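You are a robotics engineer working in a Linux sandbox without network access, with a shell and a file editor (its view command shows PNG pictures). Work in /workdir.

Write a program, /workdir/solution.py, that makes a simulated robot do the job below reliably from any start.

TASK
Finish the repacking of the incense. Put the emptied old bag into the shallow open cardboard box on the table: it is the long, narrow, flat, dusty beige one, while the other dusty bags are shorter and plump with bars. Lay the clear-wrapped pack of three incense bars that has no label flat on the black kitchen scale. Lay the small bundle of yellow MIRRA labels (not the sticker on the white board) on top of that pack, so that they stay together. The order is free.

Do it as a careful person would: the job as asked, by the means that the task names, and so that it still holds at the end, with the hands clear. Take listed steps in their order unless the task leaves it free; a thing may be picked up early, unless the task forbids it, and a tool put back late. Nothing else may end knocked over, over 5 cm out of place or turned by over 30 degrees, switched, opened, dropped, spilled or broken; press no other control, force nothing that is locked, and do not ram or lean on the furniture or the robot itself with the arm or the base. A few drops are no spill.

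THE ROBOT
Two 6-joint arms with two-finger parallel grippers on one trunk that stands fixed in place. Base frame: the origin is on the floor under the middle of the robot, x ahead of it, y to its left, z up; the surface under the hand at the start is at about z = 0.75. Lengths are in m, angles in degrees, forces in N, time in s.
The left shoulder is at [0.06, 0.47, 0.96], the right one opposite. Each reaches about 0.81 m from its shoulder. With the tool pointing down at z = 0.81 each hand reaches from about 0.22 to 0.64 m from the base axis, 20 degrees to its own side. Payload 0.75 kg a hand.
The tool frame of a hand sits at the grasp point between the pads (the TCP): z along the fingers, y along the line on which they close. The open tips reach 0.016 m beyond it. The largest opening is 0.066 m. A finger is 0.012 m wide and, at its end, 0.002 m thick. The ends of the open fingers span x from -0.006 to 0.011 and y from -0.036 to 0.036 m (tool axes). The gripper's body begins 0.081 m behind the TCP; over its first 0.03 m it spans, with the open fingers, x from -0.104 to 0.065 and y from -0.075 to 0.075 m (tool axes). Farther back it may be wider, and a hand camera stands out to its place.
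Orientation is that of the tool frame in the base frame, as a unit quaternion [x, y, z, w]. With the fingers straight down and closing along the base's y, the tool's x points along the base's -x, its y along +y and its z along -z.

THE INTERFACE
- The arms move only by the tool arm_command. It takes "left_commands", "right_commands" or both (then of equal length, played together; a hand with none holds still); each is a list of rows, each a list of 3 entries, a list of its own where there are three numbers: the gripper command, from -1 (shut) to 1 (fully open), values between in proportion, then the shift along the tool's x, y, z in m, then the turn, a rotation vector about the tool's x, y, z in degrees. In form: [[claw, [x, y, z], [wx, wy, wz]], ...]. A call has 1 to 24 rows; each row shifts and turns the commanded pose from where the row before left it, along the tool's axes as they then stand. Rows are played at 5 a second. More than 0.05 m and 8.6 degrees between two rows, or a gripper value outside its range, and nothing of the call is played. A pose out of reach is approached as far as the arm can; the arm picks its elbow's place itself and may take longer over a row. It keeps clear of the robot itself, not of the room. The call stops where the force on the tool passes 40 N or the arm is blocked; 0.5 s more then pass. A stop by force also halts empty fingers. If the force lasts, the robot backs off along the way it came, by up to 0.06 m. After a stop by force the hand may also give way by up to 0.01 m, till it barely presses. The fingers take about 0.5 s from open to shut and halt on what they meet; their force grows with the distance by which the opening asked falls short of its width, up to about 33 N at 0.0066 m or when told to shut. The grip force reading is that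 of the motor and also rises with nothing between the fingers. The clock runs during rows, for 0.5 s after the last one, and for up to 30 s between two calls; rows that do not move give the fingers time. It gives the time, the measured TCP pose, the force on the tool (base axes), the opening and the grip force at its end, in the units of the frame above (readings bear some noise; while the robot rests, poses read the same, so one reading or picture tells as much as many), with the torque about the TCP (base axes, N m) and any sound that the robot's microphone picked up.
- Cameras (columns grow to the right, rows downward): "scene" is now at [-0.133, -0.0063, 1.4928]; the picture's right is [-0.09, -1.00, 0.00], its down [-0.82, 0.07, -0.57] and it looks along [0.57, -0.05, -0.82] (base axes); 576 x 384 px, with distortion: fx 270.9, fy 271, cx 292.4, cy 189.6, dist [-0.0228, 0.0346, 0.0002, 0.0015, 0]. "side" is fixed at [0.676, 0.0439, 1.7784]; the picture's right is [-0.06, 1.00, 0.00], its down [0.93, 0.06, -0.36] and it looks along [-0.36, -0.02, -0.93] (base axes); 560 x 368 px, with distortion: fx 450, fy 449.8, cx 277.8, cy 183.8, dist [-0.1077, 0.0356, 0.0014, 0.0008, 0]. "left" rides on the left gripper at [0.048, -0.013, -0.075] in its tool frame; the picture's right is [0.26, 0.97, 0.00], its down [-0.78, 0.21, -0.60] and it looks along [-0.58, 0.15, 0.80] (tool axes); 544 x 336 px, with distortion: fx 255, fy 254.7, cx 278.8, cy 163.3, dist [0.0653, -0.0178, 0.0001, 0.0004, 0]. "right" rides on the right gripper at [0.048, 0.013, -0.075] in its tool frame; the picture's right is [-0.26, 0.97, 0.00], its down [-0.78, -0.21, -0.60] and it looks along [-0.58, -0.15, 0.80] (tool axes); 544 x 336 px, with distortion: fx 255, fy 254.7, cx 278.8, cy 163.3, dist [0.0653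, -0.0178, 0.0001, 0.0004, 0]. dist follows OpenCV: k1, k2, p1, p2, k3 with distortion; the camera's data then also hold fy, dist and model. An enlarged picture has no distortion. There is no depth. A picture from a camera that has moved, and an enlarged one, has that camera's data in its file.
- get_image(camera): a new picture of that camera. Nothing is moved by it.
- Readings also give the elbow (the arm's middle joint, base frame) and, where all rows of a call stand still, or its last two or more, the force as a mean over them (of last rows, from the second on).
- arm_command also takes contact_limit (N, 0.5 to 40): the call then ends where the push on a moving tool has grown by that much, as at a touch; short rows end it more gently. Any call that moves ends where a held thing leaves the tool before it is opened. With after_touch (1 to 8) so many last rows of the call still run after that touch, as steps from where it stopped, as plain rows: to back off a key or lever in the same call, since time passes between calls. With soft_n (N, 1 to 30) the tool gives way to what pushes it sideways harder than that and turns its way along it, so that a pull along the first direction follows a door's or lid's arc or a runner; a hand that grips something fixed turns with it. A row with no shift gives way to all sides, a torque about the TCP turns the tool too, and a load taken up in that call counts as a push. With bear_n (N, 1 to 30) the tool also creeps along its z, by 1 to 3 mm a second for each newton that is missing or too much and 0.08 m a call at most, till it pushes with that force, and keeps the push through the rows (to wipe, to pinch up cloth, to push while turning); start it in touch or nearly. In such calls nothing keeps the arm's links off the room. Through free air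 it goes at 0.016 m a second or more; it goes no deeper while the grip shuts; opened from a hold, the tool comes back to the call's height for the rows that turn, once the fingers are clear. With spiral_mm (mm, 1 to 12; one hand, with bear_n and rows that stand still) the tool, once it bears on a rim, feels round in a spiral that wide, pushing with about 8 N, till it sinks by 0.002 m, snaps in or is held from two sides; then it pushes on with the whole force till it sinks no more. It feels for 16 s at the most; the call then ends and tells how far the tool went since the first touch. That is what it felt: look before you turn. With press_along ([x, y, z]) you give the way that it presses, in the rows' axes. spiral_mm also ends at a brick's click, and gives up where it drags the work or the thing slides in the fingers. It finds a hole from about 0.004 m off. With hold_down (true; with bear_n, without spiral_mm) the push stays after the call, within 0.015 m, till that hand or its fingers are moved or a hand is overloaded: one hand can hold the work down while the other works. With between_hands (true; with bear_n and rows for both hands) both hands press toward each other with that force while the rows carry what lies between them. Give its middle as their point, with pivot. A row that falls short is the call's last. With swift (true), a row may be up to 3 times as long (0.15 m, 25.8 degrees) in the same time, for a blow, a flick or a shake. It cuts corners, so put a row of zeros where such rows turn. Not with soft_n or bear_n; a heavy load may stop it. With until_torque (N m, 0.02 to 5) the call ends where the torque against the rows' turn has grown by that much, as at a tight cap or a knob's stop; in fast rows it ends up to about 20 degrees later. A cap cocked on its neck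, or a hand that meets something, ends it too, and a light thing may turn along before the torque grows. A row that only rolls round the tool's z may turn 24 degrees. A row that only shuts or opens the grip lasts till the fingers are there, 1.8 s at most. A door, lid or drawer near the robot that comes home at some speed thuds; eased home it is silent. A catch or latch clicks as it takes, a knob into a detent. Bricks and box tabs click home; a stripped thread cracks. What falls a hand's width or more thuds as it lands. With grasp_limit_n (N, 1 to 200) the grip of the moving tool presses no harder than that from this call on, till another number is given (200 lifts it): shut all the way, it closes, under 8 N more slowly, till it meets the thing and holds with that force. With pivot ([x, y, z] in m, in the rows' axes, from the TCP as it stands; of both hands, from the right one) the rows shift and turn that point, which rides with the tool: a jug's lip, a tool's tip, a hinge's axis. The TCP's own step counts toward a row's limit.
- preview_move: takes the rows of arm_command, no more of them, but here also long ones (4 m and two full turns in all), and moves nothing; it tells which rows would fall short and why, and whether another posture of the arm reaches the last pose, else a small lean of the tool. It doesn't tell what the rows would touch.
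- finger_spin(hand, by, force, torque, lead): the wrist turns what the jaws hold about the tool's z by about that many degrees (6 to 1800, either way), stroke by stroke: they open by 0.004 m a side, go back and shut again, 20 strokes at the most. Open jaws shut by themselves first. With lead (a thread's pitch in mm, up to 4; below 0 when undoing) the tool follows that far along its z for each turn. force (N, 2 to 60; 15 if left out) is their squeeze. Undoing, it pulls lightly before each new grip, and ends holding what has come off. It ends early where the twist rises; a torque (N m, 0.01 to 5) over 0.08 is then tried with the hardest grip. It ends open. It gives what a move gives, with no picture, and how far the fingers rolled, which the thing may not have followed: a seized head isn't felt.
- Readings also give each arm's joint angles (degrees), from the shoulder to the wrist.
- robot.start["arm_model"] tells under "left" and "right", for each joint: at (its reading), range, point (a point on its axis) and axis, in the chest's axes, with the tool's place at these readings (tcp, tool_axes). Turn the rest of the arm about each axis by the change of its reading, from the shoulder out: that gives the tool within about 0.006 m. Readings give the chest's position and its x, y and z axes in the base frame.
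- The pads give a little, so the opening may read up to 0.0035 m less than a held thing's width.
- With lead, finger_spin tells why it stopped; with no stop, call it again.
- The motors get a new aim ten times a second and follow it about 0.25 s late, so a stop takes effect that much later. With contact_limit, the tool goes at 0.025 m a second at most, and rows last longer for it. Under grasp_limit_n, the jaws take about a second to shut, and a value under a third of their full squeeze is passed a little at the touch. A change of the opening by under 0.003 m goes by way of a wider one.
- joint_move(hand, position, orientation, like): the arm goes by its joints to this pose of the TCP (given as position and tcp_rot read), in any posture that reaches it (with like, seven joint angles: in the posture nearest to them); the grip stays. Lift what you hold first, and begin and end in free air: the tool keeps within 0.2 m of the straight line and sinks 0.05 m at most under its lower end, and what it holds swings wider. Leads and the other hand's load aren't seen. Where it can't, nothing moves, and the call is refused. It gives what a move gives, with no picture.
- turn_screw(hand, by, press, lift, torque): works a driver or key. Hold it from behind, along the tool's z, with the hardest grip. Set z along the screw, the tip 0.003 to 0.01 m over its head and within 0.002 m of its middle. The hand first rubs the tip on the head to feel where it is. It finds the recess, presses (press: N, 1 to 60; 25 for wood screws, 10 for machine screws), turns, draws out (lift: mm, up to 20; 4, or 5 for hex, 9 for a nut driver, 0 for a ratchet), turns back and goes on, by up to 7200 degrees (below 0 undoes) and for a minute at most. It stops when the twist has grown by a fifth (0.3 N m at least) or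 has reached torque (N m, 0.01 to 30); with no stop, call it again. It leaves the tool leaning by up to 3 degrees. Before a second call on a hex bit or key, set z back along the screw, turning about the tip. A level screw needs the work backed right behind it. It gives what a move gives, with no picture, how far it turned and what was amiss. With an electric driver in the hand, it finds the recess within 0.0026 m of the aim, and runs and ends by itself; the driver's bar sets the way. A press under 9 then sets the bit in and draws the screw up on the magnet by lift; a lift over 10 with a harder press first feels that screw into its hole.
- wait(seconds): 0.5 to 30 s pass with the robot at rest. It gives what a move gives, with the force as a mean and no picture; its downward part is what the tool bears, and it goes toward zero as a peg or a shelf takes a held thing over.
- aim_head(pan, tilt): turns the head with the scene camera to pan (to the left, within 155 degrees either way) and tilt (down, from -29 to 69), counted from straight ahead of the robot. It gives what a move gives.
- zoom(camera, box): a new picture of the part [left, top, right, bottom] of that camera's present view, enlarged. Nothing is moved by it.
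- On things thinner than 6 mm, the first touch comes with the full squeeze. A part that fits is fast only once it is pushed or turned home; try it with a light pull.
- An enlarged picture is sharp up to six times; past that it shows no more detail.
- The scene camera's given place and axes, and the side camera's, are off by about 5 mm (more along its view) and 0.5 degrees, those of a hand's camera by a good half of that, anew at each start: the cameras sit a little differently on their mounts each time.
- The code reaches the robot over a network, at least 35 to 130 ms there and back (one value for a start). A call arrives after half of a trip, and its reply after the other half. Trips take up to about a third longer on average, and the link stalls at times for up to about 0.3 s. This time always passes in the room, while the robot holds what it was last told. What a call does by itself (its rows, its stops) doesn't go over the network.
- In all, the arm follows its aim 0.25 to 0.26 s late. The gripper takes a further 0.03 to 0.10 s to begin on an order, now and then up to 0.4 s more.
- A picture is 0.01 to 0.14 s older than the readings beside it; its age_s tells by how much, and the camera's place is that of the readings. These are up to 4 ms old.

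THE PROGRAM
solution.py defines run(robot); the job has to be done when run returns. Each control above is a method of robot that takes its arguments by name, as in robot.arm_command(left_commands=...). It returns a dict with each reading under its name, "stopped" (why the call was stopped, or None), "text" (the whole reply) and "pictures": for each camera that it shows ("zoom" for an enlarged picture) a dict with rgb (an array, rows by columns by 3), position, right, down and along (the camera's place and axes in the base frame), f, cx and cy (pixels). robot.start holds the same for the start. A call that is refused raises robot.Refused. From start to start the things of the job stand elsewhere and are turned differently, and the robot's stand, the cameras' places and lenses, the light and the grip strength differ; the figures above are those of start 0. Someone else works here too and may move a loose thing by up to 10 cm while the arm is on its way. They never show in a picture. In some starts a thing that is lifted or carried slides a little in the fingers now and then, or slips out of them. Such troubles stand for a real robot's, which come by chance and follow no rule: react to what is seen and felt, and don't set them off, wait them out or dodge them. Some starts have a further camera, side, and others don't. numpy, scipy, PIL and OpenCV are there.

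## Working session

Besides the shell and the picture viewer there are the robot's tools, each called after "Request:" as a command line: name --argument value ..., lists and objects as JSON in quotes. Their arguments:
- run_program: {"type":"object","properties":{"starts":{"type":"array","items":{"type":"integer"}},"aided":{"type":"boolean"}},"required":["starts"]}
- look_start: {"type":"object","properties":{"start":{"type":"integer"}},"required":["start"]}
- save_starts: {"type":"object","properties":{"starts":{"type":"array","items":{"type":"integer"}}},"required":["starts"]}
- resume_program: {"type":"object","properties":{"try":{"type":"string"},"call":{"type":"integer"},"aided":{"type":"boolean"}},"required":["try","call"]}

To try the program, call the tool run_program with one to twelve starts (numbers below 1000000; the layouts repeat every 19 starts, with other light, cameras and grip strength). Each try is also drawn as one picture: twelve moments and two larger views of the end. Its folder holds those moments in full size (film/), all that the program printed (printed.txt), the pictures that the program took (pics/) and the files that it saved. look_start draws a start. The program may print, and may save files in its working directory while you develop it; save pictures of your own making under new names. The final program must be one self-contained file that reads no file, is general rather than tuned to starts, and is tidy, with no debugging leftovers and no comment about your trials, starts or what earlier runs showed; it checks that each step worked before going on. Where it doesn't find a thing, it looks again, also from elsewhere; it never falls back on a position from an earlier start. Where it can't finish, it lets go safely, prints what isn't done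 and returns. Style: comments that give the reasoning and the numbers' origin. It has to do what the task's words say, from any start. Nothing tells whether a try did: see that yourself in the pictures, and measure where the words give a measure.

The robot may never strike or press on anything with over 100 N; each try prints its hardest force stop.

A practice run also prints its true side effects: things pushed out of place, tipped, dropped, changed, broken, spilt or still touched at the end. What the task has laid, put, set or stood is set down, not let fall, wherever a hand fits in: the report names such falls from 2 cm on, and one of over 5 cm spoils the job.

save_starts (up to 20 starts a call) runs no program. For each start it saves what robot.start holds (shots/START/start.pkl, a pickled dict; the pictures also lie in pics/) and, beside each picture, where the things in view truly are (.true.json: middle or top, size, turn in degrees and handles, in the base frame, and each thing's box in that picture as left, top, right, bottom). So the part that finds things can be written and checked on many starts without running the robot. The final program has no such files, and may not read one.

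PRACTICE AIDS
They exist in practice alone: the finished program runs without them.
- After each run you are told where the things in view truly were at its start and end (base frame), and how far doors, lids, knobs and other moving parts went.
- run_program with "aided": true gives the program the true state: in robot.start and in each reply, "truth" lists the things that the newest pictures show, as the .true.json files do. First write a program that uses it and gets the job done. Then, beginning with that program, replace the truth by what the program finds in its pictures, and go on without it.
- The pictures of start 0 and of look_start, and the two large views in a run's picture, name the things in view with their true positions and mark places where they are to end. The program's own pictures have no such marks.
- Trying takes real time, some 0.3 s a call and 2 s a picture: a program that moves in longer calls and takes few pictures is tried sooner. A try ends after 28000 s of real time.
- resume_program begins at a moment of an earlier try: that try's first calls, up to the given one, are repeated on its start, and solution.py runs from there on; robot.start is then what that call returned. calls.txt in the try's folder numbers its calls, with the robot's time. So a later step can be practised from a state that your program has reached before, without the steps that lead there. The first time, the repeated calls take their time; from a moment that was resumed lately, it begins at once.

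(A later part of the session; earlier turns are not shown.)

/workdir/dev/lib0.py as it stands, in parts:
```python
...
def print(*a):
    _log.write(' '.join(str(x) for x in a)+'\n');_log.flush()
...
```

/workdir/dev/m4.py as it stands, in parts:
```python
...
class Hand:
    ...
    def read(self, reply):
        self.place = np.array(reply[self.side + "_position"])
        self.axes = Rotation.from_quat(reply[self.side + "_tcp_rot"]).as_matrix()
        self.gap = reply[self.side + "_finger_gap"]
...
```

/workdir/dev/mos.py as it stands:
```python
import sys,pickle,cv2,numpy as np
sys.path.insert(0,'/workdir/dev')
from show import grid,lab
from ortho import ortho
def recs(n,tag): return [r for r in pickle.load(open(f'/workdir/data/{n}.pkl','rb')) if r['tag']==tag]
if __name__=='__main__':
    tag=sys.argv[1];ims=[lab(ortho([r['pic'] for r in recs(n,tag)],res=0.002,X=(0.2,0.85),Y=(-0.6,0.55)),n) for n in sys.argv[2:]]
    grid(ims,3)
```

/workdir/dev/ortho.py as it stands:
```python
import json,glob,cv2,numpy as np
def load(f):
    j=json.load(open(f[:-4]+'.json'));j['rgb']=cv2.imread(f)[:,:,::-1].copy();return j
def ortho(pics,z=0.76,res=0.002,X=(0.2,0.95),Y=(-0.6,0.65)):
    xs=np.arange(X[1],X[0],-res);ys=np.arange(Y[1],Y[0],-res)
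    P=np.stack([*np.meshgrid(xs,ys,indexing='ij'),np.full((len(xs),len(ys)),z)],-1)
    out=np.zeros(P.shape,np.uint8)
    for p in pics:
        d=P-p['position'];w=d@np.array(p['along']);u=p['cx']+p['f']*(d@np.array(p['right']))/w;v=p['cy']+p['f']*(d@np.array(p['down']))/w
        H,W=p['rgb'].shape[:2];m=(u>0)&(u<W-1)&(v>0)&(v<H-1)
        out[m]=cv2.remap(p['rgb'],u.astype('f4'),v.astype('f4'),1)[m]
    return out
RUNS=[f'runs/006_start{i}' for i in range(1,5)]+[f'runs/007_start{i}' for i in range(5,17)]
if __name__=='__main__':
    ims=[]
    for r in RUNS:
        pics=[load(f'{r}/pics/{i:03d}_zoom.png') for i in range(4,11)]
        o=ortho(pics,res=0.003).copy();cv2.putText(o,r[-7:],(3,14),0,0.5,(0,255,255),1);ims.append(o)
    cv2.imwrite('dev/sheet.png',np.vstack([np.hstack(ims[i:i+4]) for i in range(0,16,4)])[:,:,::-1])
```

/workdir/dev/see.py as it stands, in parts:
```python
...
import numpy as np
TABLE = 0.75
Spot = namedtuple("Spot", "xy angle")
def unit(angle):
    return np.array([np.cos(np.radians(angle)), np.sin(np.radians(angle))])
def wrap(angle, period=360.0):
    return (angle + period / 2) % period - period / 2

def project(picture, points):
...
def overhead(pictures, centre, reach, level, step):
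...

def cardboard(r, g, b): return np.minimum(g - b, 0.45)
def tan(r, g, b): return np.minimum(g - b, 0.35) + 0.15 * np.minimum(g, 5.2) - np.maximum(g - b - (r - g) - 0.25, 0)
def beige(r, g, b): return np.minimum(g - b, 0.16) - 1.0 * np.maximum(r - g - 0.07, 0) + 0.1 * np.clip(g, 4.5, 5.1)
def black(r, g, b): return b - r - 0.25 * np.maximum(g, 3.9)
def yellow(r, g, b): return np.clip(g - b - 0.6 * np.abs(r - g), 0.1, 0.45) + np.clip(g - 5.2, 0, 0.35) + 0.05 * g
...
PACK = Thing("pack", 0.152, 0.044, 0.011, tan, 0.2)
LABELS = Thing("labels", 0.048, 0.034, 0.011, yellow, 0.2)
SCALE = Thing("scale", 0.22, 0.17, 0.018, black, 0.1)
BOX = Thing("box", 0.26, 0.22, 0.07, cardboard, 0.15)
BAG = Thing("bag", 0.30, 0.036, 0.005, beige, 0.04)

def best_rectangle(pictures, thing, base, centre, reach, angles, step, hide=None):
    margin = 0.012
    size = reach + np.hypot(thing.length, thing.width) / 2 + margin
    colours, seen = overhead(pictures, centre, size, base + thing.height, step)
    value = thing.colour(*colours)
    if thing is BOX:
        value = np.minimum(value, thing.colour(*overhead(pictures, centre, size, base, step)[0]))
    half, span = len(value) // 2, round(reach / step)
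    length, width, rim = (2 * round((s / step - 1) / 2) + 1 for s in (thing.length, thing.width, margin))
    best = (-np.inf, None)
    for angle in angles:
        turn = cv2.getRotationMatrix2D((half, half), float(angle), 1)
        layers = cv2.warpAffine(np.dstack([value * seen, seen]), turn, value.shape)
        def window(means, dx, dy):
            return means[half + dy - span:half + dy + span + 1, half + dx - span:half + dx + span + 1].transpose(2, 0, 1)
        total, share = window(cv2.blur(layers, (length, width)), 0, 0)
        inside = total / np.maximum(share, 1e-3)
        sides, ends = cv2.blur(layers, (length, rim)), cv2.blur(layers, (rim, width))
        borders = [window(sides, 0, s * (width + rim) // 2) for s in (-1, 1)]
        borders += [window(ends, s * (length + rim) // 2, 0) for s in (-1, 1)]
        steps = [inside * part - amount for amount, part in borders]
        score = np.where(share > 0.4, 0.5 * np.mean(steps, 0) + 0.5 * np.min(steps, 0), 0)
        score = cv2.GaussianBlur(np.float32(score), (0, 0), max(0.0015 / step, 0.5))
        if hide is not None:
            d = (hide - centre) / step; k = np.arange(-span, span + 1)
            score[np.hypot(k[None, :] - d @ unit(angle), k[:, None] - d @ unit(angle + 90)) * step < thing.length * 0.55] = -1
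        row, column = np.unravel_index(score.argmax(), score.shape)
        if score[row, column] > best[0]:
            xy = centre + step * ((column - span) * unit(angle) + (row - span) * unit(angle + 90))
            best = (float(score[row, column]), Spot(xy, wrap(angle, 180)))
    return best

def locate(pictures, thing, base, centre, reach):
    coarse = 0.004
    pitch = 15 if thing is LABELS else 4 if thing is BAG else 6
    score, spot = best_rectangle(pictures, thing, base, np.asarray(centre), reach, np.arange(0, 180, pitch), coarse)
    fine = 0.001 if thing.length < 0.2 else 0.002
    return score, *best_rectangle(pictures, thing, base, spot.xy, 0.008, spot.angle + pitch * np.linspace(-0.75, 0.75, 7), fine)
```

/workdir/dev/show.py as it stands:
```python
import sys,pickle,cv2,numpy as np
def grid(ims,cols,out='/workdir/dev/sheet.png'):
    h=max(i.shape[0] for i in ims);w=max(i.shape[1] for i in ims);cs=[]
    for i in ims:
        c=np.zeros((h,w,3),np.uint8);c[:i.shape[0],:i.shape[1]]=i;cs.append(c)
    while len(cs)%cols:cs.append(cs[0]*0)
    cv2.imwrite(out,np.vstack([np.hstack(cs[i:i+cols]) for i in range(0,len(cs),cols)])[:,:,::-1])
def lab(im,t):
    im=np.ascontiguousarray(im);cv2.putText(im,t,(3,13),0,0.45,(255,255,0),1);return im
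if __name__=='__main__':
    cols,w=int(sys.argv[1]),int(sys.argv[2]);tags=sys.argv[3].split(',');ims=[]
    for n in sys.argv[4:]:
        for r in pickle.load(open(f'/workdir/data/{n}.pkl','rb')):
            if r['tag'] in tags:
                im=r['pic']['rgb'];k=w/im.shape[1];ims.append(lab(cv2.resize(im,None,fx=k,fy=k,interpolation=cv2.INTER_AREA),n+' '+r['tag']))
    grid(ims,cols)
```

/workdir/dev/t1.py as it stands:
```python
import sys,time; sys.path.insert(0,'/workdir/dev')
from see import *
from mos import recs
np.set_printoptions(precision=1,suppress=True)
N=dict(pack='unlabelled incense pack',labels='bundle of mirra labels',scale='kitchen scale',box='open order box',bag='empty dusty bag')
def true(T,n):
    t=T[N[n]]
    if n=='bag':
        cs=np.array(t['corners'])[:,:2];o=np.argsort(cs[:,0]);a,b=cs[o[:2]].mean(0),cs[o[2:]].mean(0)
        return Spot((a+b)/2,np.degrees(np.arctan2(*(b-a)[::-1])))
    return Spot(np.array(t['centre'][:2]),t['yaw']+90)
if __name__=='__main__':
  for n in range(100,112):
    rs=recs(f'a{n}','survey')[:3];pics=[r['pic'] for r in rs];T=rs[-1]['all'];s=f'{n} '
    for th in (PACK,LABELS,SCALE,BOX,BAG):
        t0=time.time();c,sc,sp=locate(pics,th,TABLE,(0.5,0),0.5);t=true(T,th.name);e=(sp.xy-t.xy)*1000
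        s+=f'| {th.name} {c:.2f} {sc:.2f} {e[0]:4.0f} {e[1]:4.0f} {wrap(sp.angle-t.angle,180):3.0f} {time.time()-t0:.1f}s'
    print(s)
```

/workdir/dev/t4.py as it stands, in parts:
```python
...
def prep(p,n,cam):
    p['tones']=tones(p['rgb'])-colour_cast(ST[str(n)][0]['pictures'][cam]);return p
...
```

```bash
cd /workdir; python - <<'E'
s=open('dev/see.py').read()
s=s.replace("""        score = np.where(share > 0.4, 0.5 * np.mean(steps, 0) + 0.5 * np.min(steps, 0), 0)
""","""        squares = cv2.blur(cv2.warpAffine(value * value * seen, turn, value.shape), (length, width))[..., None]
        spread = np.sqrt(np.maximum(window(squares, 0, 0)[0] / np.maximum(share, 1e-3) - inside ** 2, 0))
        score = np.where(share > 0.4, 0.6 * np.mean(steps, 0) + 0.4 * np.min(steps, 0) - K * spread, 0)
        k = np.arange(-span, span + 1) * step
        score[centre[0] + k[None, :] * unit(angle)[0] - k[:, None] * unit(angle)[1] > 0.72] = 0
""").replace("TABLE = 0.75","TABLE = 0.75\nK = 0.6")
s=s.replace("def black(r, g, b): return b - r - 0.25 * np.maximum(g, 3.9)","def black(r, g, b): return np.clip(b - r, -0.1, 0.12) - 0.2 * np.clip(g, 4.0, 4.5)")
open('dev/see.py','w').write(s)
E
python dev/t4.py z; python dev/t4.py s
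```

```text
z100 bag close 0.06 0.05 [ 0.42 -0.4 ] [0.5  0.07]
z102 bag close 0.06 0.04 [ 0.41 -0.4 ] [0.5  0.07]
z108 bag close 0.06 0.04 [ 0.47 -0.38] [0.5  0.07]
pack 12 [0.19 0.2  0.23] [0.24 0.25 0.25] [0.06 0.06 0.07] [-9.99  0.13  8.05] [-8.76 -1.59  9.64] [-1.   0.   1.5]
labels 12 [0.13 0.21 0.27] [0.17 0.25 0.31] [0.06 0.06 0.07] [-11.19   2.7   17.  ] [-11.87  -2.64   9.01] [-1.75  0.75  2.5 ]
scale 12 [0.08 0.12 0.13] [0.07 0.11 0.13] [0.01 0.01 0.02] [-14.  -0.  10.] [-8. -4. 12.] [0. 0. 0.]
box 12 [0.19 0.22 0.24] [0.17 0.21 0.24] [0.   0.   0.01] [-8.    3.97 14.  ] [-10.82   2.     8.  ] [-1.  -1.   0.5]
bag 12 [0.06 0.07 0.08] [0.05 0.07 0.08] [0.04 0.04 0.05] [-12.69   1.79  14.52] [-9.97  1.02  9.04] [0.55 0.55 1.55]
s100 labels close 0.20 0.16 [ 0.65 -0.12] [ 0.63 -0.12]
s116 bag close 0.05 0.04 [ 0.41 -0.41] [0.5  0.07]
pack 20 [0.13 0.16 0.17] [0.15 0.19 0.2 ] [0.04 0.04 0.05] [-8.37  0.   11.  ] [-10.53  -0.73   9.24] [-1.   0.   1.5]
labels 20 [0.1  0.17 0.22] [0.12 0.19 0.23] [0.05 0.06 0.16] [-8.35  1.81 21.  ] [-12.67  -2.05   9.77] [-2.75 -0.12 13.  ]
scale 20 [0.07 0.11 0.13] [0.07 0.11 0.12] [0.01 0.02 0.02] [-14.  -1.   8.] [-12.  -2.  12.] [0. 0. 0.]
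box 20 [0.16 0.19 0.2 ] [0.14 0.17 0.19] [0.02 0.02 0.03] [-6.    4.   15.95] [-10.     1.95  10.  ] [-1.  -1.   0.5]
bag 20 [0.04 0.05 0.06] [0.04 0.05 0.06] [0.02 0.03 0.04] [-10.48   1.93  14.08] [-9.75  1.01 11.24] [-0.45  0.55  1.55]
```

```bash
cd /workdir; python - <<'E'
import re
s=open('dev/see.py').read()
s=re.sub(r"def beige.*\n","def ramp(v, low, high): return np.clip((v - low) / (high - low), 0, 1)\ndef beige(r, g, b): return ramp(g - b, -0.08, 0.14) * ramp(g, 4.3, 4.9) * ramp(r - g, 0.2, 0.08)\n",s)
open('dev/see.py','w').write(s)
E
python dev/t4.py z bag; python dev/t4.py s bag;  python dev/t4.py t bag,scale,box,pack | tail -50
```

```text
bag 12 [0.25 0.29 0.35] [0.23 0.31 0.36] [0.02 0.05 0.1 ] [-12.69   2.5   12.54] [-9.97  1.02  9.04] [0.55 0.55 1.55]
bag 20 [0.19 0.24 0.28] [0.18 0.23 0.29] [0.02 0.08 0.12] [-12.45   1.89  12.53] [-9.12  1.09 11.24] [-0.45  0.55  1.55]
t5 box WRONG 0.16 [0.44 0.24] [0.42 0.23]
t13 pack close 0.11 0.08 [ 0.71 -0.25] [ 0.36 -0.13]
t15 bag WRONG 0.15 [0.51 0.12] [0.55 0.12]
t47 bag WRONG 0.20 [0.47 0.07] [0.5  0.07]
t112 pack close 0.15 0.11 [ 0.66 -0.27] [ 0.37 -0.11]
t113 bag WRONG 0.12 [0.49 0.05] [0.5  0.07]
t119 bag WRONG 0.17 [0.45 0.06] [0.5  0.07]
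pack 47 [0.11 0.15 0.17] [0.14 0.18 0.2 ] [0.04 0.06 0.11] [-10.19   0.16  12.62] [-14.95   1.95  14.35] [-1.5  0.5  2. ]
scale 47 [0.06 0.1  0.12] [0.06 0.1  0.12] [0.01 0.02 0.04] [-12.  -2.  12.] [-18.   2.  16.] [-1.5  0.   0. ]
box 46 [0.14 0.18 0.2 ] [0.12 0.17 0.19] [0.02 0.02 0.03] [-12.   4.  18.] [-14.   2.  14.] [-1. -1.  2.]
bag 43 [0.18 0.26 0.35] [0.15 0.25 0.36] [0.02 0.06 0.15] [-11.93  -1.23  13.43] [-18.23   2.03  20.99] [-1.45  0.55  5.55]
```

```bash
cd /workdir; cat > dev/t5.py <<'E'
from t4 import *
from show import grid,lab
def draw(p,sp,th,base,col):
    im=p.setdefault('im',p['rgb'].copy());c=[np.append(sp.xy+a*th.length/2*unit(sp.angle)+b*th.width/2*unit(sp.angle+90),base+th.height) for a,b in((1,1),(1,-1),(-1,-1),(-1,1),(1,1))]
    P=np.vstack([np.linspace(c[i],c[i+1],12) for i in range(4)]);u,v=project(p,P);cv2.polylines(im,[np.int32(np.c_[u,v])],False,col,2);return im
if __name__=='__main__':
  tags=sys.argv[1].split(',');th=dict(pack=PACK,labels=LABELS,bag=BAG)[sys.argv[2]];base=float(sys.argv[3]);ims=[]
  for f in sys.argv[4:]:
    s=f
    for r in pickle.load(open(f'/workdir/data/{f}.pkl','rb')):
        if r['tag'] not in tags: continue
        h=r['hand'];p=prep(r['pic'],f[1:],h['side']);t=true(r['all'],th.name)
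        tip=h['place'][:2];c,sc,sp=locate([p],th,base,tip,0.11);e=(sp.xy-t.xy)*1000;a=unit(h['heading'])
        s+=f" | {c:.2f} {sc:.2f} {e@a:4.0f} {e@[-a[1],a[0]]:4.0f} {wrap(sp.angle-t.angle,180):3.0f}"
        ims.append(lab(cv2.resize(draw(p,sp,th,base,(0,255,0)),(272,168),interpolation=cv2.INTER_AREA),f))
    print(s)
  grid(ims,7)
E
cd dev; python t5.py "sight pack" pack 0.75 a1{00..11}; cp sheet.png s1.png;  python t5.py "sight labels" labels 0.75 a1{00..11}; python -c "
import cv2,numpy as np;cv2.imwrite('sheet.png',np.vstack([cv2.imread('s1.png'),cv2.imread('sheet.png')]))"
```

```text
a100 | 0.04 0.04    0   10  -4 | 0.04 0.03   -1    9  -4
a101 | 0.04 0.05    3   -0   0 | 0.12 0.15    0    0   0
a102 | 0.03 0.04   -6    1   0 | 0.05 0.05   73  -35 -52
a103 | 0.04 0.04   -0    1  -2 | 0.03 0.03   -2    1  -2
a104 | 0.05 0.05    3   -4   0 | 0.01 0.02  118  -47 -32
a105 | 0.05 0.05    3   -0  -1 | 0.04 0.05  157    7 -48
a106 | 0.04 0.04   -8   -3  -2 | 0.03 0.04   -4   -4  -2
a107 | 0.04 0.05   -3   -8   2 | 0.04 0.05   -1   -7   2
a108 | 0.04 0.04    2    3  -3 | 0.03 0.03    2    4  -4
a109 | 0.06 0.06  119  -10 -78 | 0.07 0.07  116  -13 -81
a110 | 0.05 0.06   14   -0   2 | 0.04 0.05   12    4   2
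a111 | 0.04 0.05   -5   11  -4 | 0.05 0.06  -14    9  -3
a100 | 0.13 0.13    3   10  -1 | 0.12 0.09    1    9  -5
a101 | 0.16 0.20    2   -0  -1 | 0.12 0.14    2   -1  -1
a102 | 0.08 0.10   -4   -3   2 | 0.08 0.11   -3   -4   2
a103 | 0.17 0.20    2    0  -3 | 0.04 0.07   16    1   2
a104
a105 | 0.10 0.13   -0    0   0 | 0.10 0.13   -1    0  -4
a106 | 0.08 0.07   -5   -3   6 | 0.13 0.15   -1   -6  -1
a107
a108
a109 | 0.18 0.20   -2   -3  -1 | 0.12 0.17   -3   -2  -1
a110 | 0.18 0.16   14   26   6 | 0.14 0.18   12   29  84
a111 | 0.21 0.26    3    8  -6 | 0.15 0.18    2    5  -6
```

View /workdir/dev/sheet.png

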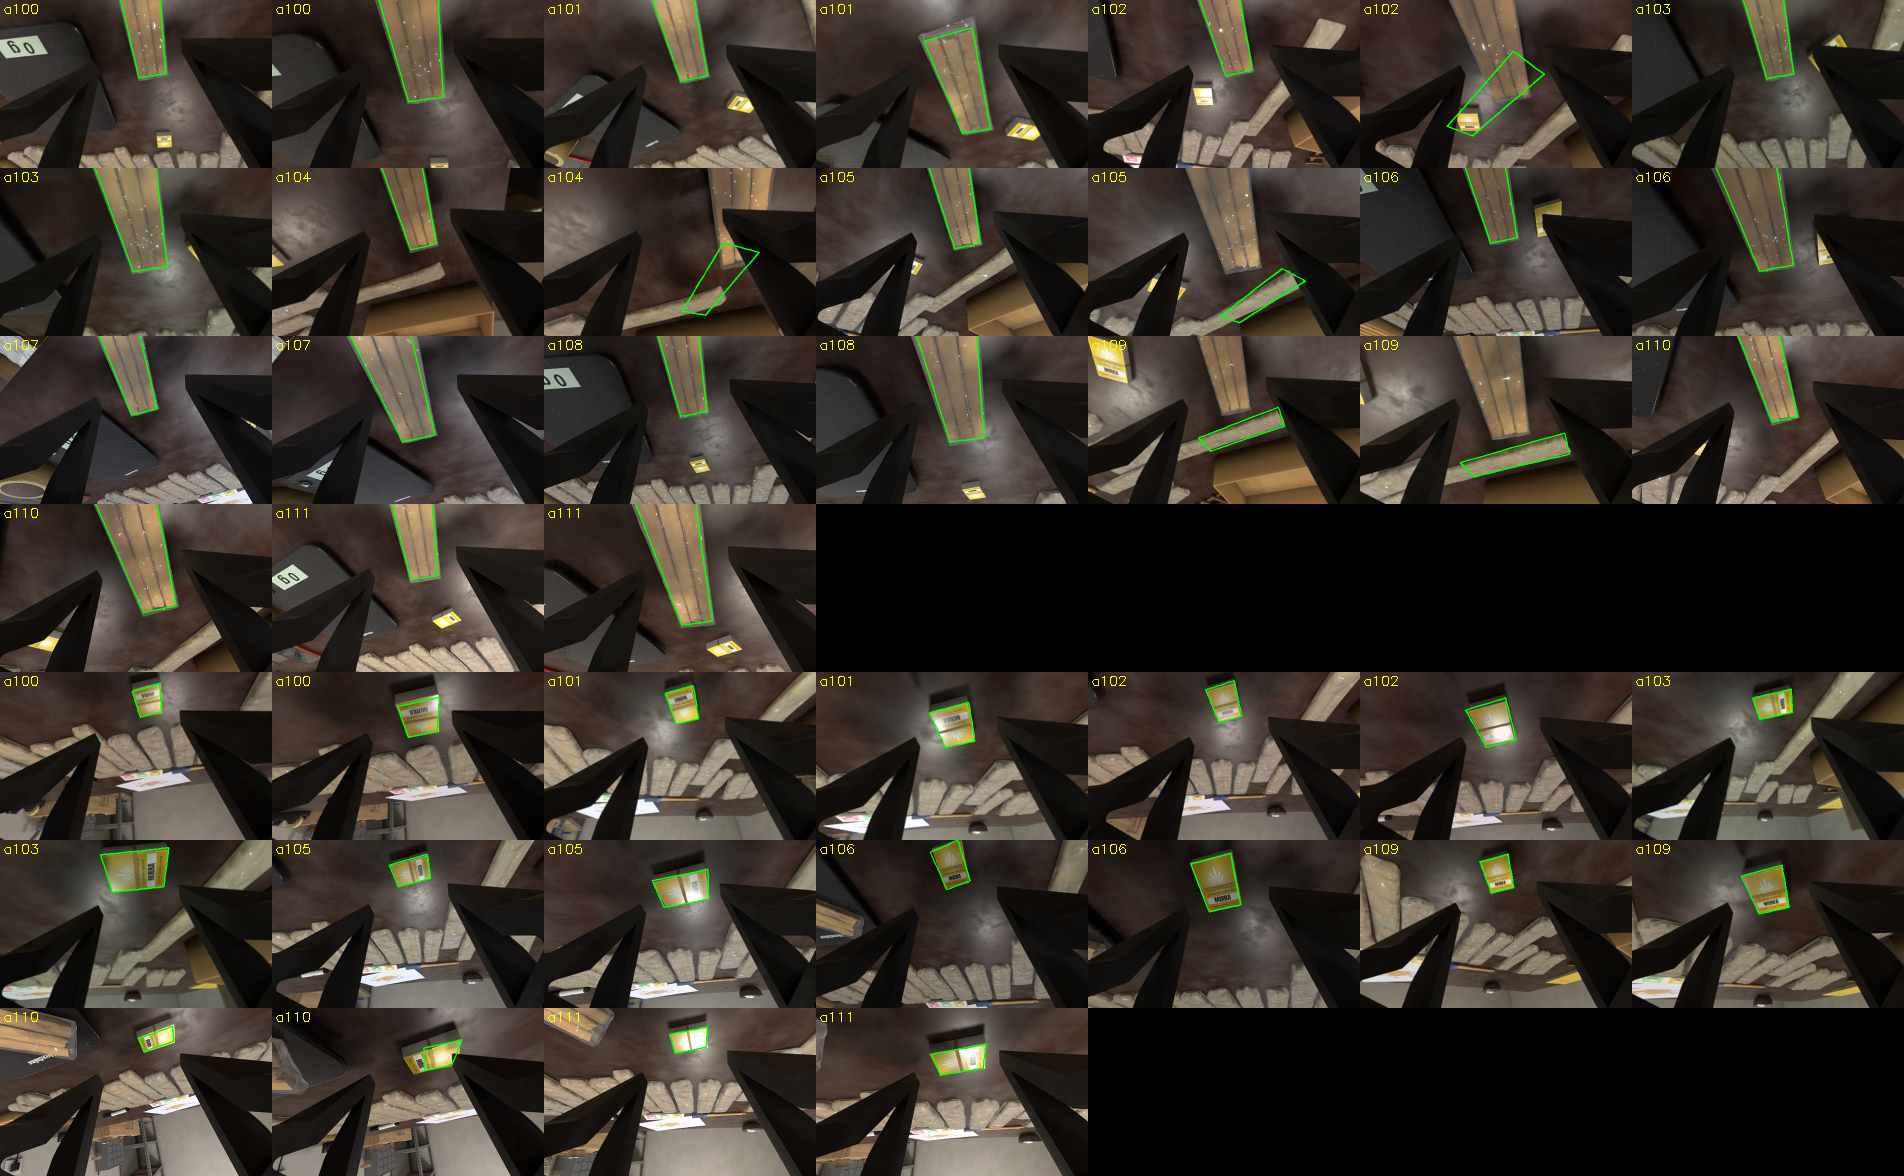

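```bash
cd /workdir; grep -hE "^pick|landed|above|MOVED|TROUBLE" data/a1*.log | cut -c1-150 | sed 's/Spot(xy=array//; s/np.float64//g' | awk '{printf "%s", $0; if ($1=="pick") printf ""; printf (($1=="landed"||$1=="above")?";":"")} /^pick/{printf ""} END{print ""}' | sed 's/pick/\npick/g' | sed -E 's/([0-9]\.[0-9]{3})[0-9]+/\1/g'; sed -n 1,22p data/a110.log | cut -c1-140
```

```text
pick pack right ([ 0.36 , -0.135]), angle=184.0) 3.999 0 0.049   landed -0.1;   above 4.3;
pick labels right ([ 0.626, -0.117]), angle=1.0) 1.0 29 0.034   landed 3.9;TROUBLE stopped in row 6 (right hand): the held thing left the tool; the commanded pose is now the measured one   landed 1.4;
pick pack right ([ 0.384, -0.078]), angle=156.0) -24.000 0 0.049MOVED ([ 0.384, -0.078]), angle=156.0) Spot(xy=array([ 0.444, -0.102]), angle=156.0)   landed 1.3;   above -0.5;
pick labels right ([ 0.561, -0.073]), angle=35.0) 34.999 17 0.034   landed 0.5;   above -0.7;   landed 2.1;
pick pack right ([ 0.403, -0.077]), angle=36.0) 35.999 0 0.049   landed 1.9;   above 0.1;
pick labels right ([ 0.545, -0.071]), angle=201.0) 20.999 15 0.034   landed 0.3;   above 1.4;   landed -1.6;TROUBLE stopped in row 3 (left hand): the force on the tool passed its limit at 90 N (the readings are from after the stop); the commanded pose is now
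pick pack right ([ 0.417, -0.047]), angle=187.0) 7.0 0 0.049   landed -0.2;   above 0.0;
pick labels right ([0.46 , 0.035]), angle=-53.0) 36.999 19 0.048MOVED ([0.46 , 0.035]), angle=-53.0) Spot(xy=array([0.43 , 0.014]), angle=-66.0)   landed -0.9;TROUBLE no hold   landed 1.1;
pick pack right ([ 0.375, -0.096]), angle=88.0) 88.0 0 0.049MOVED ([ 0.375, -0.096]), angle=88.0) Spot(xy=array([ 0.319, -0.094]), angle=88.0)   landed 9.5;TROUBLE no hold   landed 1.1;TROUBLE stopped in row 4 (left hand): the force on the tool passed its limit at 40 N (the readings are from after the stop); the commanded pose is now
pick pack right ([ 0.394, -0.082]), angle=61.0) 60.999 0 0.049   landed -0.7;   above 0.5;
pick labels right ([ 0.544, -0.059]), angle=-75.0) 15.000 17 0.048   landed -0.1;   above -0.1;   landed 1.4;TROUBLE stopped in row 3 (left hand): the force on the tool passed its limit at 40 N (the readings are from after the stop); the commanded pose is now
pick pack right ([ 0.404, -0.146]), angle=182.0) 2.000 0 0.049   landed 2.2;   above 1.6;
pick labels right ([ 0.457, -0.076]), angle=185.0) 5.000 0 0.034   landed 3.0;   above -0.8;   landed 1.2;
pick pack right ([0.379, 0.015]), angle=159.0) -21.000 1 0.049   landed 15.0;TROUBLE no hold   landed -0.1;TROUBLE stopped in row 11 (left hand): the force on the tool passed its limit at 81 N (the readings are from after the stop); the commanded pose is no
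pick pack right ([ 0.361, -0.134]), angle=6.0) 6.0 0 0.049   landed 1.4;TROUBLE stopped in row 5 (right hand): the held thing left the tool; the commanded pose is now the measured one   landed 1.4;TROUBLE stopped in row 8 (left hand): the force on the tool passed its limit at 40 N (the readings are from after the stop); the commanded pose is now
pick pack right ([ 0.45 , -0.063]), angle=261.0) 81.000 0 0.049   landed -0.5;   above 0.7;
pick labels right ([ 0.584, -0.116]), angle=230.0) 50.000 16 0.034   landed 0.6;   above 0.4;   landed 1.0;TROUBLE stopped in row 10 (left hand): the force on the tool passed its limit at 69 N (the readings are from after the stop); the commanded pose is no
pick pack right ([ 0.454, -0.057]), angle=52.0) 52.000 0 0.049   landed 0.9;   above 1.8;
pick labels right ([ 0.638, -0.105]), angle=88.0) -1.999 37 0.048   landed 15.1;TROUBLE no hold   landed 2.4;
pick pack right ([ 0.438, -0.093]), angle=-16.0) -16.000 0 0.049MOVED ([ 0.438, -0.093]), angle=-16.0) Spot(xy=array([ 0.48 , -0.116]), angle=-15.0)   landed 3.1;   above -0.8;
pick labels right ([ 0.63 , -0.118]), angle=-76.0) 13.999 27 0.048   landed 3.6;   above 0.8;   landed 0.3;TROUBLE stopped in row 4 (left hand): the force on the tool passed its limit at 71 N (the readings are from after the stop); the commanded pose is now
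l t=2.0 p=[0.3012 0.4502 1.0794] err=[ 1.2  0.2 -0.6] h=0 a=0 F=[13.4, -2.4, 4.3] gap=0.0659 
r t=2.0 p=[ 0.3023 -0.4486  1.0758] err=[ 2.3  1.4 -4.2] h=0 a=0 F=[9.4, 1.0, 0.5] gap=0.0661 
head 3.3 []
pick pack right Spot(xy=array([ 0.454, -0.057]), angle=52.0) 52.00000000000001 0 0.049
r t=6.8 p=[ 0.4555 -0.0526  0.8598] err=[-0.   2.4  8.8] h=52 a=0 F=[3.6, 2.4, 4.7] gap=0.0661 
r t=7.9 p=[ 0.4576 -0.0512  0.8022] err=[2.1 3.8 8.2] h=52 a=0 F=[2.7, 3.1, 4.1] gap=0.0661 
r t=10.1 p=[ 0.4564 -0.0527  0.7669] err=[ 0.9  2.3 -1.1] h=52 a=0 F=[-14.5, -14.7, 2.0] gap=0.0661 
   landed 0.9
r t=11.8 p=[ 0.4508 -0.0575  0.797 ] err=[ -4.7  -2.5 -24. ] h=52 a=0 F=[-0.7, -1.0, -7.3] gap=0.0487 
r t=13.6 p=[ 0.514  -0.2482  0.7994] err=[ -5.8   0.  -18.6] h=45 a=0 F=[18.9, 10.2, -6.7] gap=0.0485 
r t=15.0 p=[ 0.5225 -0.245   0.7867] err=[ 2.7  3.2 10.8] h=45 a=0 F=[3.1, 1.6, 11.0] gap=0.0485 
   above 1.8
r t=16.8 p=[ 0.4982 -0.2659  0.8796] err=[ -0.4   3.5 -14.4] h=45 a=0 F=[16.9, 8.3, -2.7] gap=0.0646 
pick labels right Spot(xy=array([ 0.638, -0.105]), angle=88.0) -1.999999999999993 37 0.048
r t=19.3 p=[ 0.5643 -0.103   0.8557] err=[-2.1 -0.5  1.3] h=-2 a=37 F=[-14.2, -15.4, 2.8] gap=0.0646 
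r t=20.5 p=[ 0.6056 -0.1039  0.7987] err=[-3.7  0.1  1.3] h=-2 a=37 F=[-17.3, -14.3, 4.6] gap=0.0646 
r t=22.5 p=[ 0.6359 -0.0971  0.7845] err=[ 5.5  7.6 13.1] h=-2 a=37 F=[13.4, 12.6, 5.2] gap=0.0647 
   landed 15.1
r t=24.3 p=[ 0.6264 -0.1073  0.7964] err=[ -4.   -2.6 -28. ] h=-2 a=37 F=[12.6, 10.6, -8.6] gap=0.0001 
TROUBLE no hold
l t=27.7 p=[0.2985 0.451  1.0793] err=[-1.5  1.  -0.7] h=0 a=0 F=[4.7, -1.0, -0.2] gap=0.0659 
r t=27.7 p=[ 0.3028 -0.4485  1.0748] err=[ 2.8  1.5 -5.2] h=0 a=0 F=[10.9, 1.6, 3.7] gap=0.0653 
```

```bash
cd /workdir; python - <<'E'
import re
s=open('dev/see.py').read()
a=s.index('def best_rectangle')
s=s[:a]+'''def best_rectangle(pictures, thing, base, centre, reach, angles, step, hide=None):
    margin = 0.012
    size = reach + np.hypot(thing.length, thing.width) / 2 + margin
    colours, seen = overhead(pictures, centre, size, base + thing.height, step)
    value = thing.colour(*colours)
    if thing is BOX:
        value = np.minimum(value, thing.colour(*overhead(pictures, centre, size, base, step)[0]))
    half, span = len(value) // 2, round(reach / step)
    length, width, rim, fleck = (2 * round((s / step - 1) / 2) + 1 for s in (thing.length, thing.width, margin, FL))
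    value = cv2.morphologyEx(value * seen, cv2.MORPH_CLOSE, cv2.getStructuringElement(cv2.MORPH_ELLIPSE, (fleck, fleck)))
    layers = np.dstack([seen, seen * value, seen * value ** 2])
    best = (-np.inf, None)
    for angle in angles:
        turned = cv2.warpAffine(layers, cv2.getRotationMatrix2D((half, half), float(angle), 1), value.shape)
        def window(means, dx, dy):
            share, *sums = means[half + dy - span:half + dy + span + 1, half + dx - span:half + dx + span + 1].transpose(2, 0, 1)
            return share, *(part / np.maximum(share, 1e-3) for part in sums)
        share, inside, squares = window(cv2.blur(turned, (length, width)), 0, 0)
        sides, ends = cv2.blur(turned, (length, rim)), cv2.blur(turned, (rim, width))
        borders = [window(sides, 0, s * (width + rim) // 2) for s in (-1, 1)]
        borders += [window(ends, s * (length + rim) // 2, 0) for s in (-1, 1)]
        steps = np.sort([np.where(part > 0.25, inside - outside, 0.7 * inside) for part, outside, _ in borders], axis=0)
        spread = np.sqrt(np.maximum(squares - inside ** 2, 0))
        enough = (share > 0.4) & (np.sum([part > 0.25 for part, _, _ in borders], axis=0) >= 3)
        score = np.where(enough, 0.7 * steps.mean(axis=0) + 0.3 * steps[0] - K * spread, 0)
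        k = np.arange(-span, span + 1) * step
        score[centre[0] + k[None, :] * unit(angle)[0] - k[:, None] * unit(angle)[1] > 0.72] = 0
        score = cv2.GaussianBlur(np.float32(score), (0, 0), max(0.0015 / step, 0.5))
        if hide is not None:
            d = (hide - centre) / step; k = np.arange(-span, span + 1)
            score[np.hypot(k[None, :] - d @ unit(angle), k[:, None] - d @ unit(angle + 90)) * step < thing.length * 0.55] = -1
        row, column = np.unravel_index(score.argmax(), score.shape)
        if score[row, column] > best[0]:
            xy = centre + step * ((column - span) * unit(angle) + (row - span) * unit(angle + 90))
            best = (float(score[row, column]), Spot(xy, wrap(angle, 180)))
    return best

def locate(pictures, thing, base, centre, reach, angle=None):
    pitch = 15 if thing is LABELS else 4 if thing is BAG else 6
    angles = np.arange(0, 180, pitch) if angle is None else angle + np.arange(-30, 31, pitch)
    score, spot = best_rectangle(pictures, thing, base, np.asarray(centre), reach, angles, 0.004)
    fine = 0.001 if thing.length < 0.2 else 0.002
    return score, *best_rectangle(pictures, thing, base, spot.xy, 0.008, spot.angle + pitch * np.linspace(-0.75, 0.75, 7), fine)
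'''
s=s.replace("K = 0.6","K = 0.5\nFL = 0.011")
a=s.index('def cardboard');b=s.index('Thing = ')
s=s[:a]+'''def ramp(v, low, high): return np.clip((v - low) / (high - low), 0, 1)
def cardboard(r, g, b): return ramp(g - b, 0.05, 0.33)
def tan(r, g, b): return ramp(g - b, -0.03, 0.25) * ramp(r - g, -0.1, 0.06) * ramp(g, 4.0, 4.6)
def beige(r, g, b): return ramp(g - b, -0.08, 0.14) * ramp(g, 4.3, 4.9) * ramp(r - g, 0.2, 0.08)
def black(r, g, b): return ramp(b - r, -0.12, 0.1) * ramp(g, 4.6, 4.1)
def yellow(r, g, b): return np.maximum(ramp(g - b - 0.6 * np.abs(r - g), 0.12, 0.36), ramp(g, 5.25, 5.5)) * ramp(g, 4.1, 4.5)

'''+s[b:]
open('dev/see.py','w').write(s)
s=open('dev/t5.py').read()
s=s.replace("locate([p],th,base,tip,0.11)","locate([p],th,base,tip if th is not BAG else t.xy,0.10 if th is not BAG else 0.04,t.angle)")
open('dev/t5.py','w').write(s)
E
cd dev; python t4.py z;  python t5.py "sight pack" pack 0.75 a1{00..11}; cp sheet.png s1.png;  python t5.py "sight labels" labels 0.75 a1{00..11}; python t5.py "hover bag,low bag" bag 0.75 d1{08..19}
```

```text
pack 12 [0.51 0.6  0.69] [0.64 0.7  0.72] [0.2  0.21 0.25] [-9.99  0.13  8.05] [-8.76 -1.59  9.64] [-1.   0.   1.5]
labels 12 [0.4  0.63 0.76] [0.57 0.76 0.77] [0.07 0.11 0.23] [-11.19   2.73  17.  ] [-11.    -2.56   9.01] [-1.25  0.75  2.5 ]
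scale 12 [0.44 0.58 0.65] [0.39 0.54 0.64] [0.03 0.05 0.06] [-14.  -0.  10.] [-8. -3. 12.] [0. 0. 0.]
box 12 [0.63 0.71 0.74] [0.56 0.69 0.74] [0.02 0.08 0.15] [-8.    3.97 14.  ] [-10.82   2.     8.  ] [-1.  -1.   0.5]
bag 12 [0.29 0.33 0.38] [0.27 0.34 0.39] [0.12 0.14 0.16] [-12.69   1.75  12.53] [-9.83  1.02  9.04] [0.55 0.55 1.55]
a100 | 0.39 0.44   -2   10  -3 | 0.33 0.39   -4    9  -3
a101 | 0.44 0.48   -0   -0   0 | 0.38 0.45   -1    0   0
a102 | 0.37 0.42   -9    1   0 | 0.35 0.38   -9   -2   0
a103 | 0.41 0.46   -3    1  -3 | 0.34 0.40   -5    1  -3
a104 | 0.47 0.51    1   -4   0 | 0.09 0.11   -3   -7  -2
a105 | 0.41 0.45    0    0  -2 | 0.33 0.37   -1    1  -2
a106 | 0.36 0.42  -11   -2  -2 | 0.32 0.36   -7   -4  -2
a107 | 0.38 0.42   -8   -8   2 | 0.36 0.40   -4   -7   2
a108 | 0.43 0.46   -1    5  -4 | 0.36 0.41    0    4  -4
a109 | 0.43 0.48   -8   -3  -2 | 0.34 0.39  -10   -2  -3
a110 | 0.49 0.53   12   -1   2 | 0.45 0.48    9    5   2
a111 | 0.44 0.50   -7   12  -3 | 0.43 0.48  -17    9  -3
a100 | 0.45 0.60    3    9  -4 | 0.45 0.50    1    8  -4
a101 | 0.56 0.75    2   -1   0 | 0.39 0.58    2   -0   0
a102 | 0.26 0.37   -5   -2   4 | 0.28 0.42   -4   -5   0
a103 | 0.57 0.68    3    1  -4 | 0.35 0.49   16    1   0
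a104
a105 | 0.35 0.52   -0    0   0 | 0.33 0.51   -2   -1  -4
a106 | 0.51 0.63   -6   -3   0 | 0.46 0.71   -1   -5   0
a107
a108
a109 | 0.56 0.68   -3   -4  -4 | 0.39 0.65   -3   -2  -4
a110 | 0.63 0.66   15   24   4 | 0.52 0.54   13   19   0
a111 | 0.60 0.75    3    7  -8 | 0.48 0.62    2    5  -8
d108 | 0.33 0.34    2   -8   4 | 0.32 0.35    7   -7   4
d109 | 0.33 0.34   -4    6   0 | 0.34 0.36   -2    4   1
d110 | 0.34 0.35  -12    4   2 | 0.32 0.36  -10    6   2
d111 | 0.31 0.30   14   -8   2 | 0.31 0.32   16   -7   1
d112 | 0.33 0.33   14    1   3 | 0.33 0.35   16   -1   2
d113 | 0.34 0.36  -12    2   2 | 0.37 0.37   -8    4   2
d114 | 0.36 0.35    2    6   1 | 0.35 0.34    8    4   1
d115 | 0.32 0.32   -4    4   6 | 0.32 0.32   -0    2   6
d116 | 0.35 0.36  -12    6   1 | 0.36 0.38  -10    6   1
d117 | 0.36 0.36    2   -4   2 | 0.35 0.37    0   -4   1
d118 | 0.34 0.35  -16   -5   2 | 0.35 0.36  -14   -0   2
d119 | 0.32 0.34    4   -6   3 | 0.34 0.34    8   -6   4
```

View /workdir/dev/sheet.png

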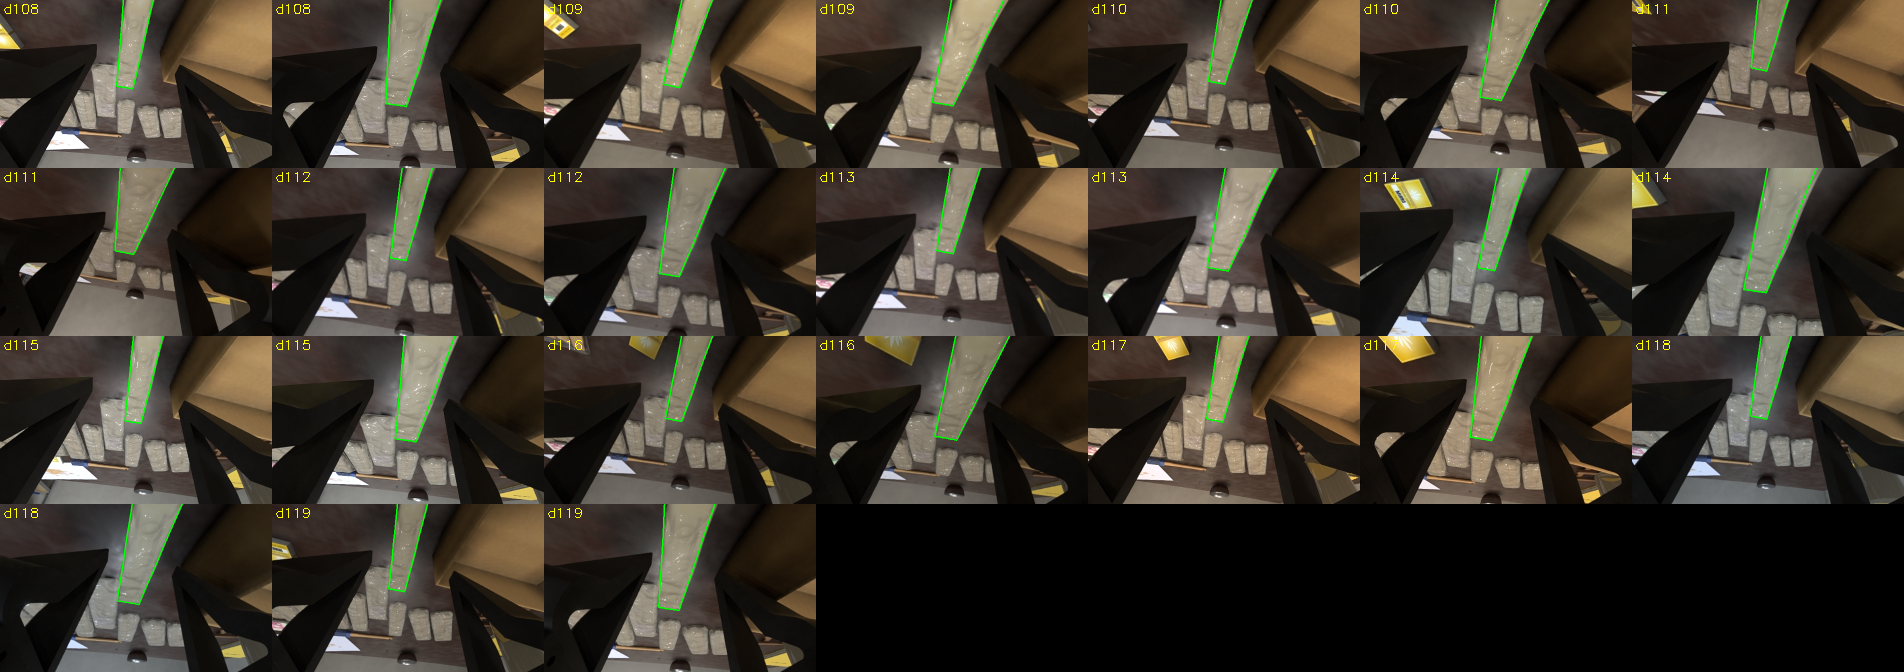

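```bash
cd /workdir/dev; python t5.py "put pack,put labels" pack 0.768 a1{00..11}; cp sheet.png s1.png; python t5.py "put labels" labels 0.78 a1{00..11}; cp sheet.png s2.png;  cat > t6.py <<'E'
from t4 import *
from show import grid,lab
from ortho import ortho
ims=[]
for f in [f'a{n}' for n in range(100,112)]:
    rs=recs(f,'final')[-3:]
    if not rs: continue
    pics=[prep(r['pic'],f[1:],'scene') for r in rs];T=rs[-1]['all'];s=f
    for th,base in ((SCALE,.75),(PACK,.768),(LABELS,.78)):
        c,sc,sp=locate(pics,th,base,(0.5,0),0.5);t=true(T,th.name);e=(sp.xy-t.xy)*1000
        s+=f'| {th.name} {c:.2f} {sc:.2f} {e[0]:4.0f} {e[1]:4.0f} {wrap(sp.angle-t.angle,180):3.0f} z={T[N[th.name]]["centre"][2]}'
    print(s)
for f in [f'd{n}' for n in range(108,120)]:
    rs=recs(f,'final')[-3:]
    if not rs: continue
    pics=[prep(r['pic'],f[1:],'scene') for r in rs];T=rs[-1]['all'];s=f
    c,sc,sp=locate(pics,BOX,.75,(0.5,0),0.5);t=true(T,'box');print(f,'%.2f'%sc,(sp.xy-t.xy)*1000,'bag false %.2f'%locate(pics,BAG,.75,(0.5,0),0.5)[1],T[N['bag']]['centre'])
    ims.append(lab(ortho(pics,res=0.0017,X=(t.xy[0]-.2,t.xy[0]+.33),Y=(t.xy[1]-.28,t.xy[1]+.18)),f))
grid(ims,7)
E
python t6.py; python -c "
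import cv2,numpy as np;I=[cv2.imread(f) for f in('s1.png','s2.png','sheet.png')];w=max(i.shape[1] for i in I);cv2.imwrite('sheet.png',np.vstack([np.pad(i,((0,0),(0,w-i.shape[1]),(0,0))) for i in I]))"
```

```text
a100 | 0.49 0.55    3   -4  -3
a101 | 0.58 0.63   -4    0   0 | 0.38 0.45   -5    1   0
a102 | 0.47 0.52   -6    6   0 | 0.42 0.47   -5    5   0
a103 | 0.49 0.55   -2   -3  -2
a104
a105 | 0.49 0.53    0   -2  -2 | 0.41 0.48   -0   -2  -2
a106 | 0.48 0.53   -2    6  -2 | 0.35 0.42   -2    7  -2
a107
a108
a109 | 0.50 0.53   -8   -3  -2 | 0.33 0.42   -9   -2  -2
a110 | 0.51 0.65    9   -4   3
a111 | 0.44 0.60   11    3  -3 | 0.27 0.34   15    1  -3
a100
a101 | 0.51 0.70   -0    0   0
a102 | 0.54 0.71   -1    4   0
a103
a104
a105 | 0.61 0.70    2   -3   0
a106 | 0.36 0.57    1    6  -4
a107
a108
a109 | 0.55 0.67   -2   -2   0
a110
a111 | 0.60 0.66    9   -1  -4
a100| scale 0.18 0.13    8   -4   0 z=0.759| pack 0.37 0.47   10   -5   2 z=0.774| labels 0.63 0.72   14   -6  -0 z=0.785
a101| scale 0.31 0.28   -2   12   0 z=0.759| pack 0.52 0.64   -2   11   0 z=0.774| labels 0.55 0.70   -0   10   1 z=0.785
a103| scale 0.24 0.19   -2   -4   0 z=0.759| pack 0.61 0.76   -2   -5   2 z=0.774| labels 0.56 0.71  -24   -2   2 z=0.755
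a106| scale 0.23 0.19    4   -6   0 z=0.759| pack 0.53 0.65    4   -7  -0 z=0.774| labels 0.55 0.67    7   -6   2 z=0.785
a110| scale 0.24 0.20   -2   -8   0 z=0.759| pack 0.60 0.72    0   -6  -0 z=0.774| labels 0.66 0.75  -28   -7   0 z=0.755
d108 0.31 [7. 9.] bag false 0.34 [0.47, 0.219, 0.814]
d109 0.50 [-2.05  4.  ] bag false 0.13 [0.454, 0.203, 0.789]
d110 0.42 [ 8.05 -9.95] bag false 0.25 [0.487, 0.282, 0.809]
d111 0.45 [ -8. -11.] bag false 0.36 [0.502, 0.242, 0.819]
d113 0.38 [-1. -7.] bag false 0.22 [0.444, 0.207, 0.809]
d114 0.36 [-2.  3.] bag false 0.16 [0.439, 0.272, 0.798]
d115 0.41 [ 1. -2.] bag false 0.19 [0.451, 0.232, 0.818]
d116 0.42 [9.   1.95] bag false 0.21 [0.436, 0.183, 0.816]
d117 0.38 [8.   5.05] bag false 0.19 [0.447, 0.228, 0.813]
d118 0.40 [ 2. 10.] bag false 0.21 [0.441, 0.225, 0.804]
d119 0.61 [-1. -4.] bag false 0.19 [0.468, 0.258, 0.824]
```

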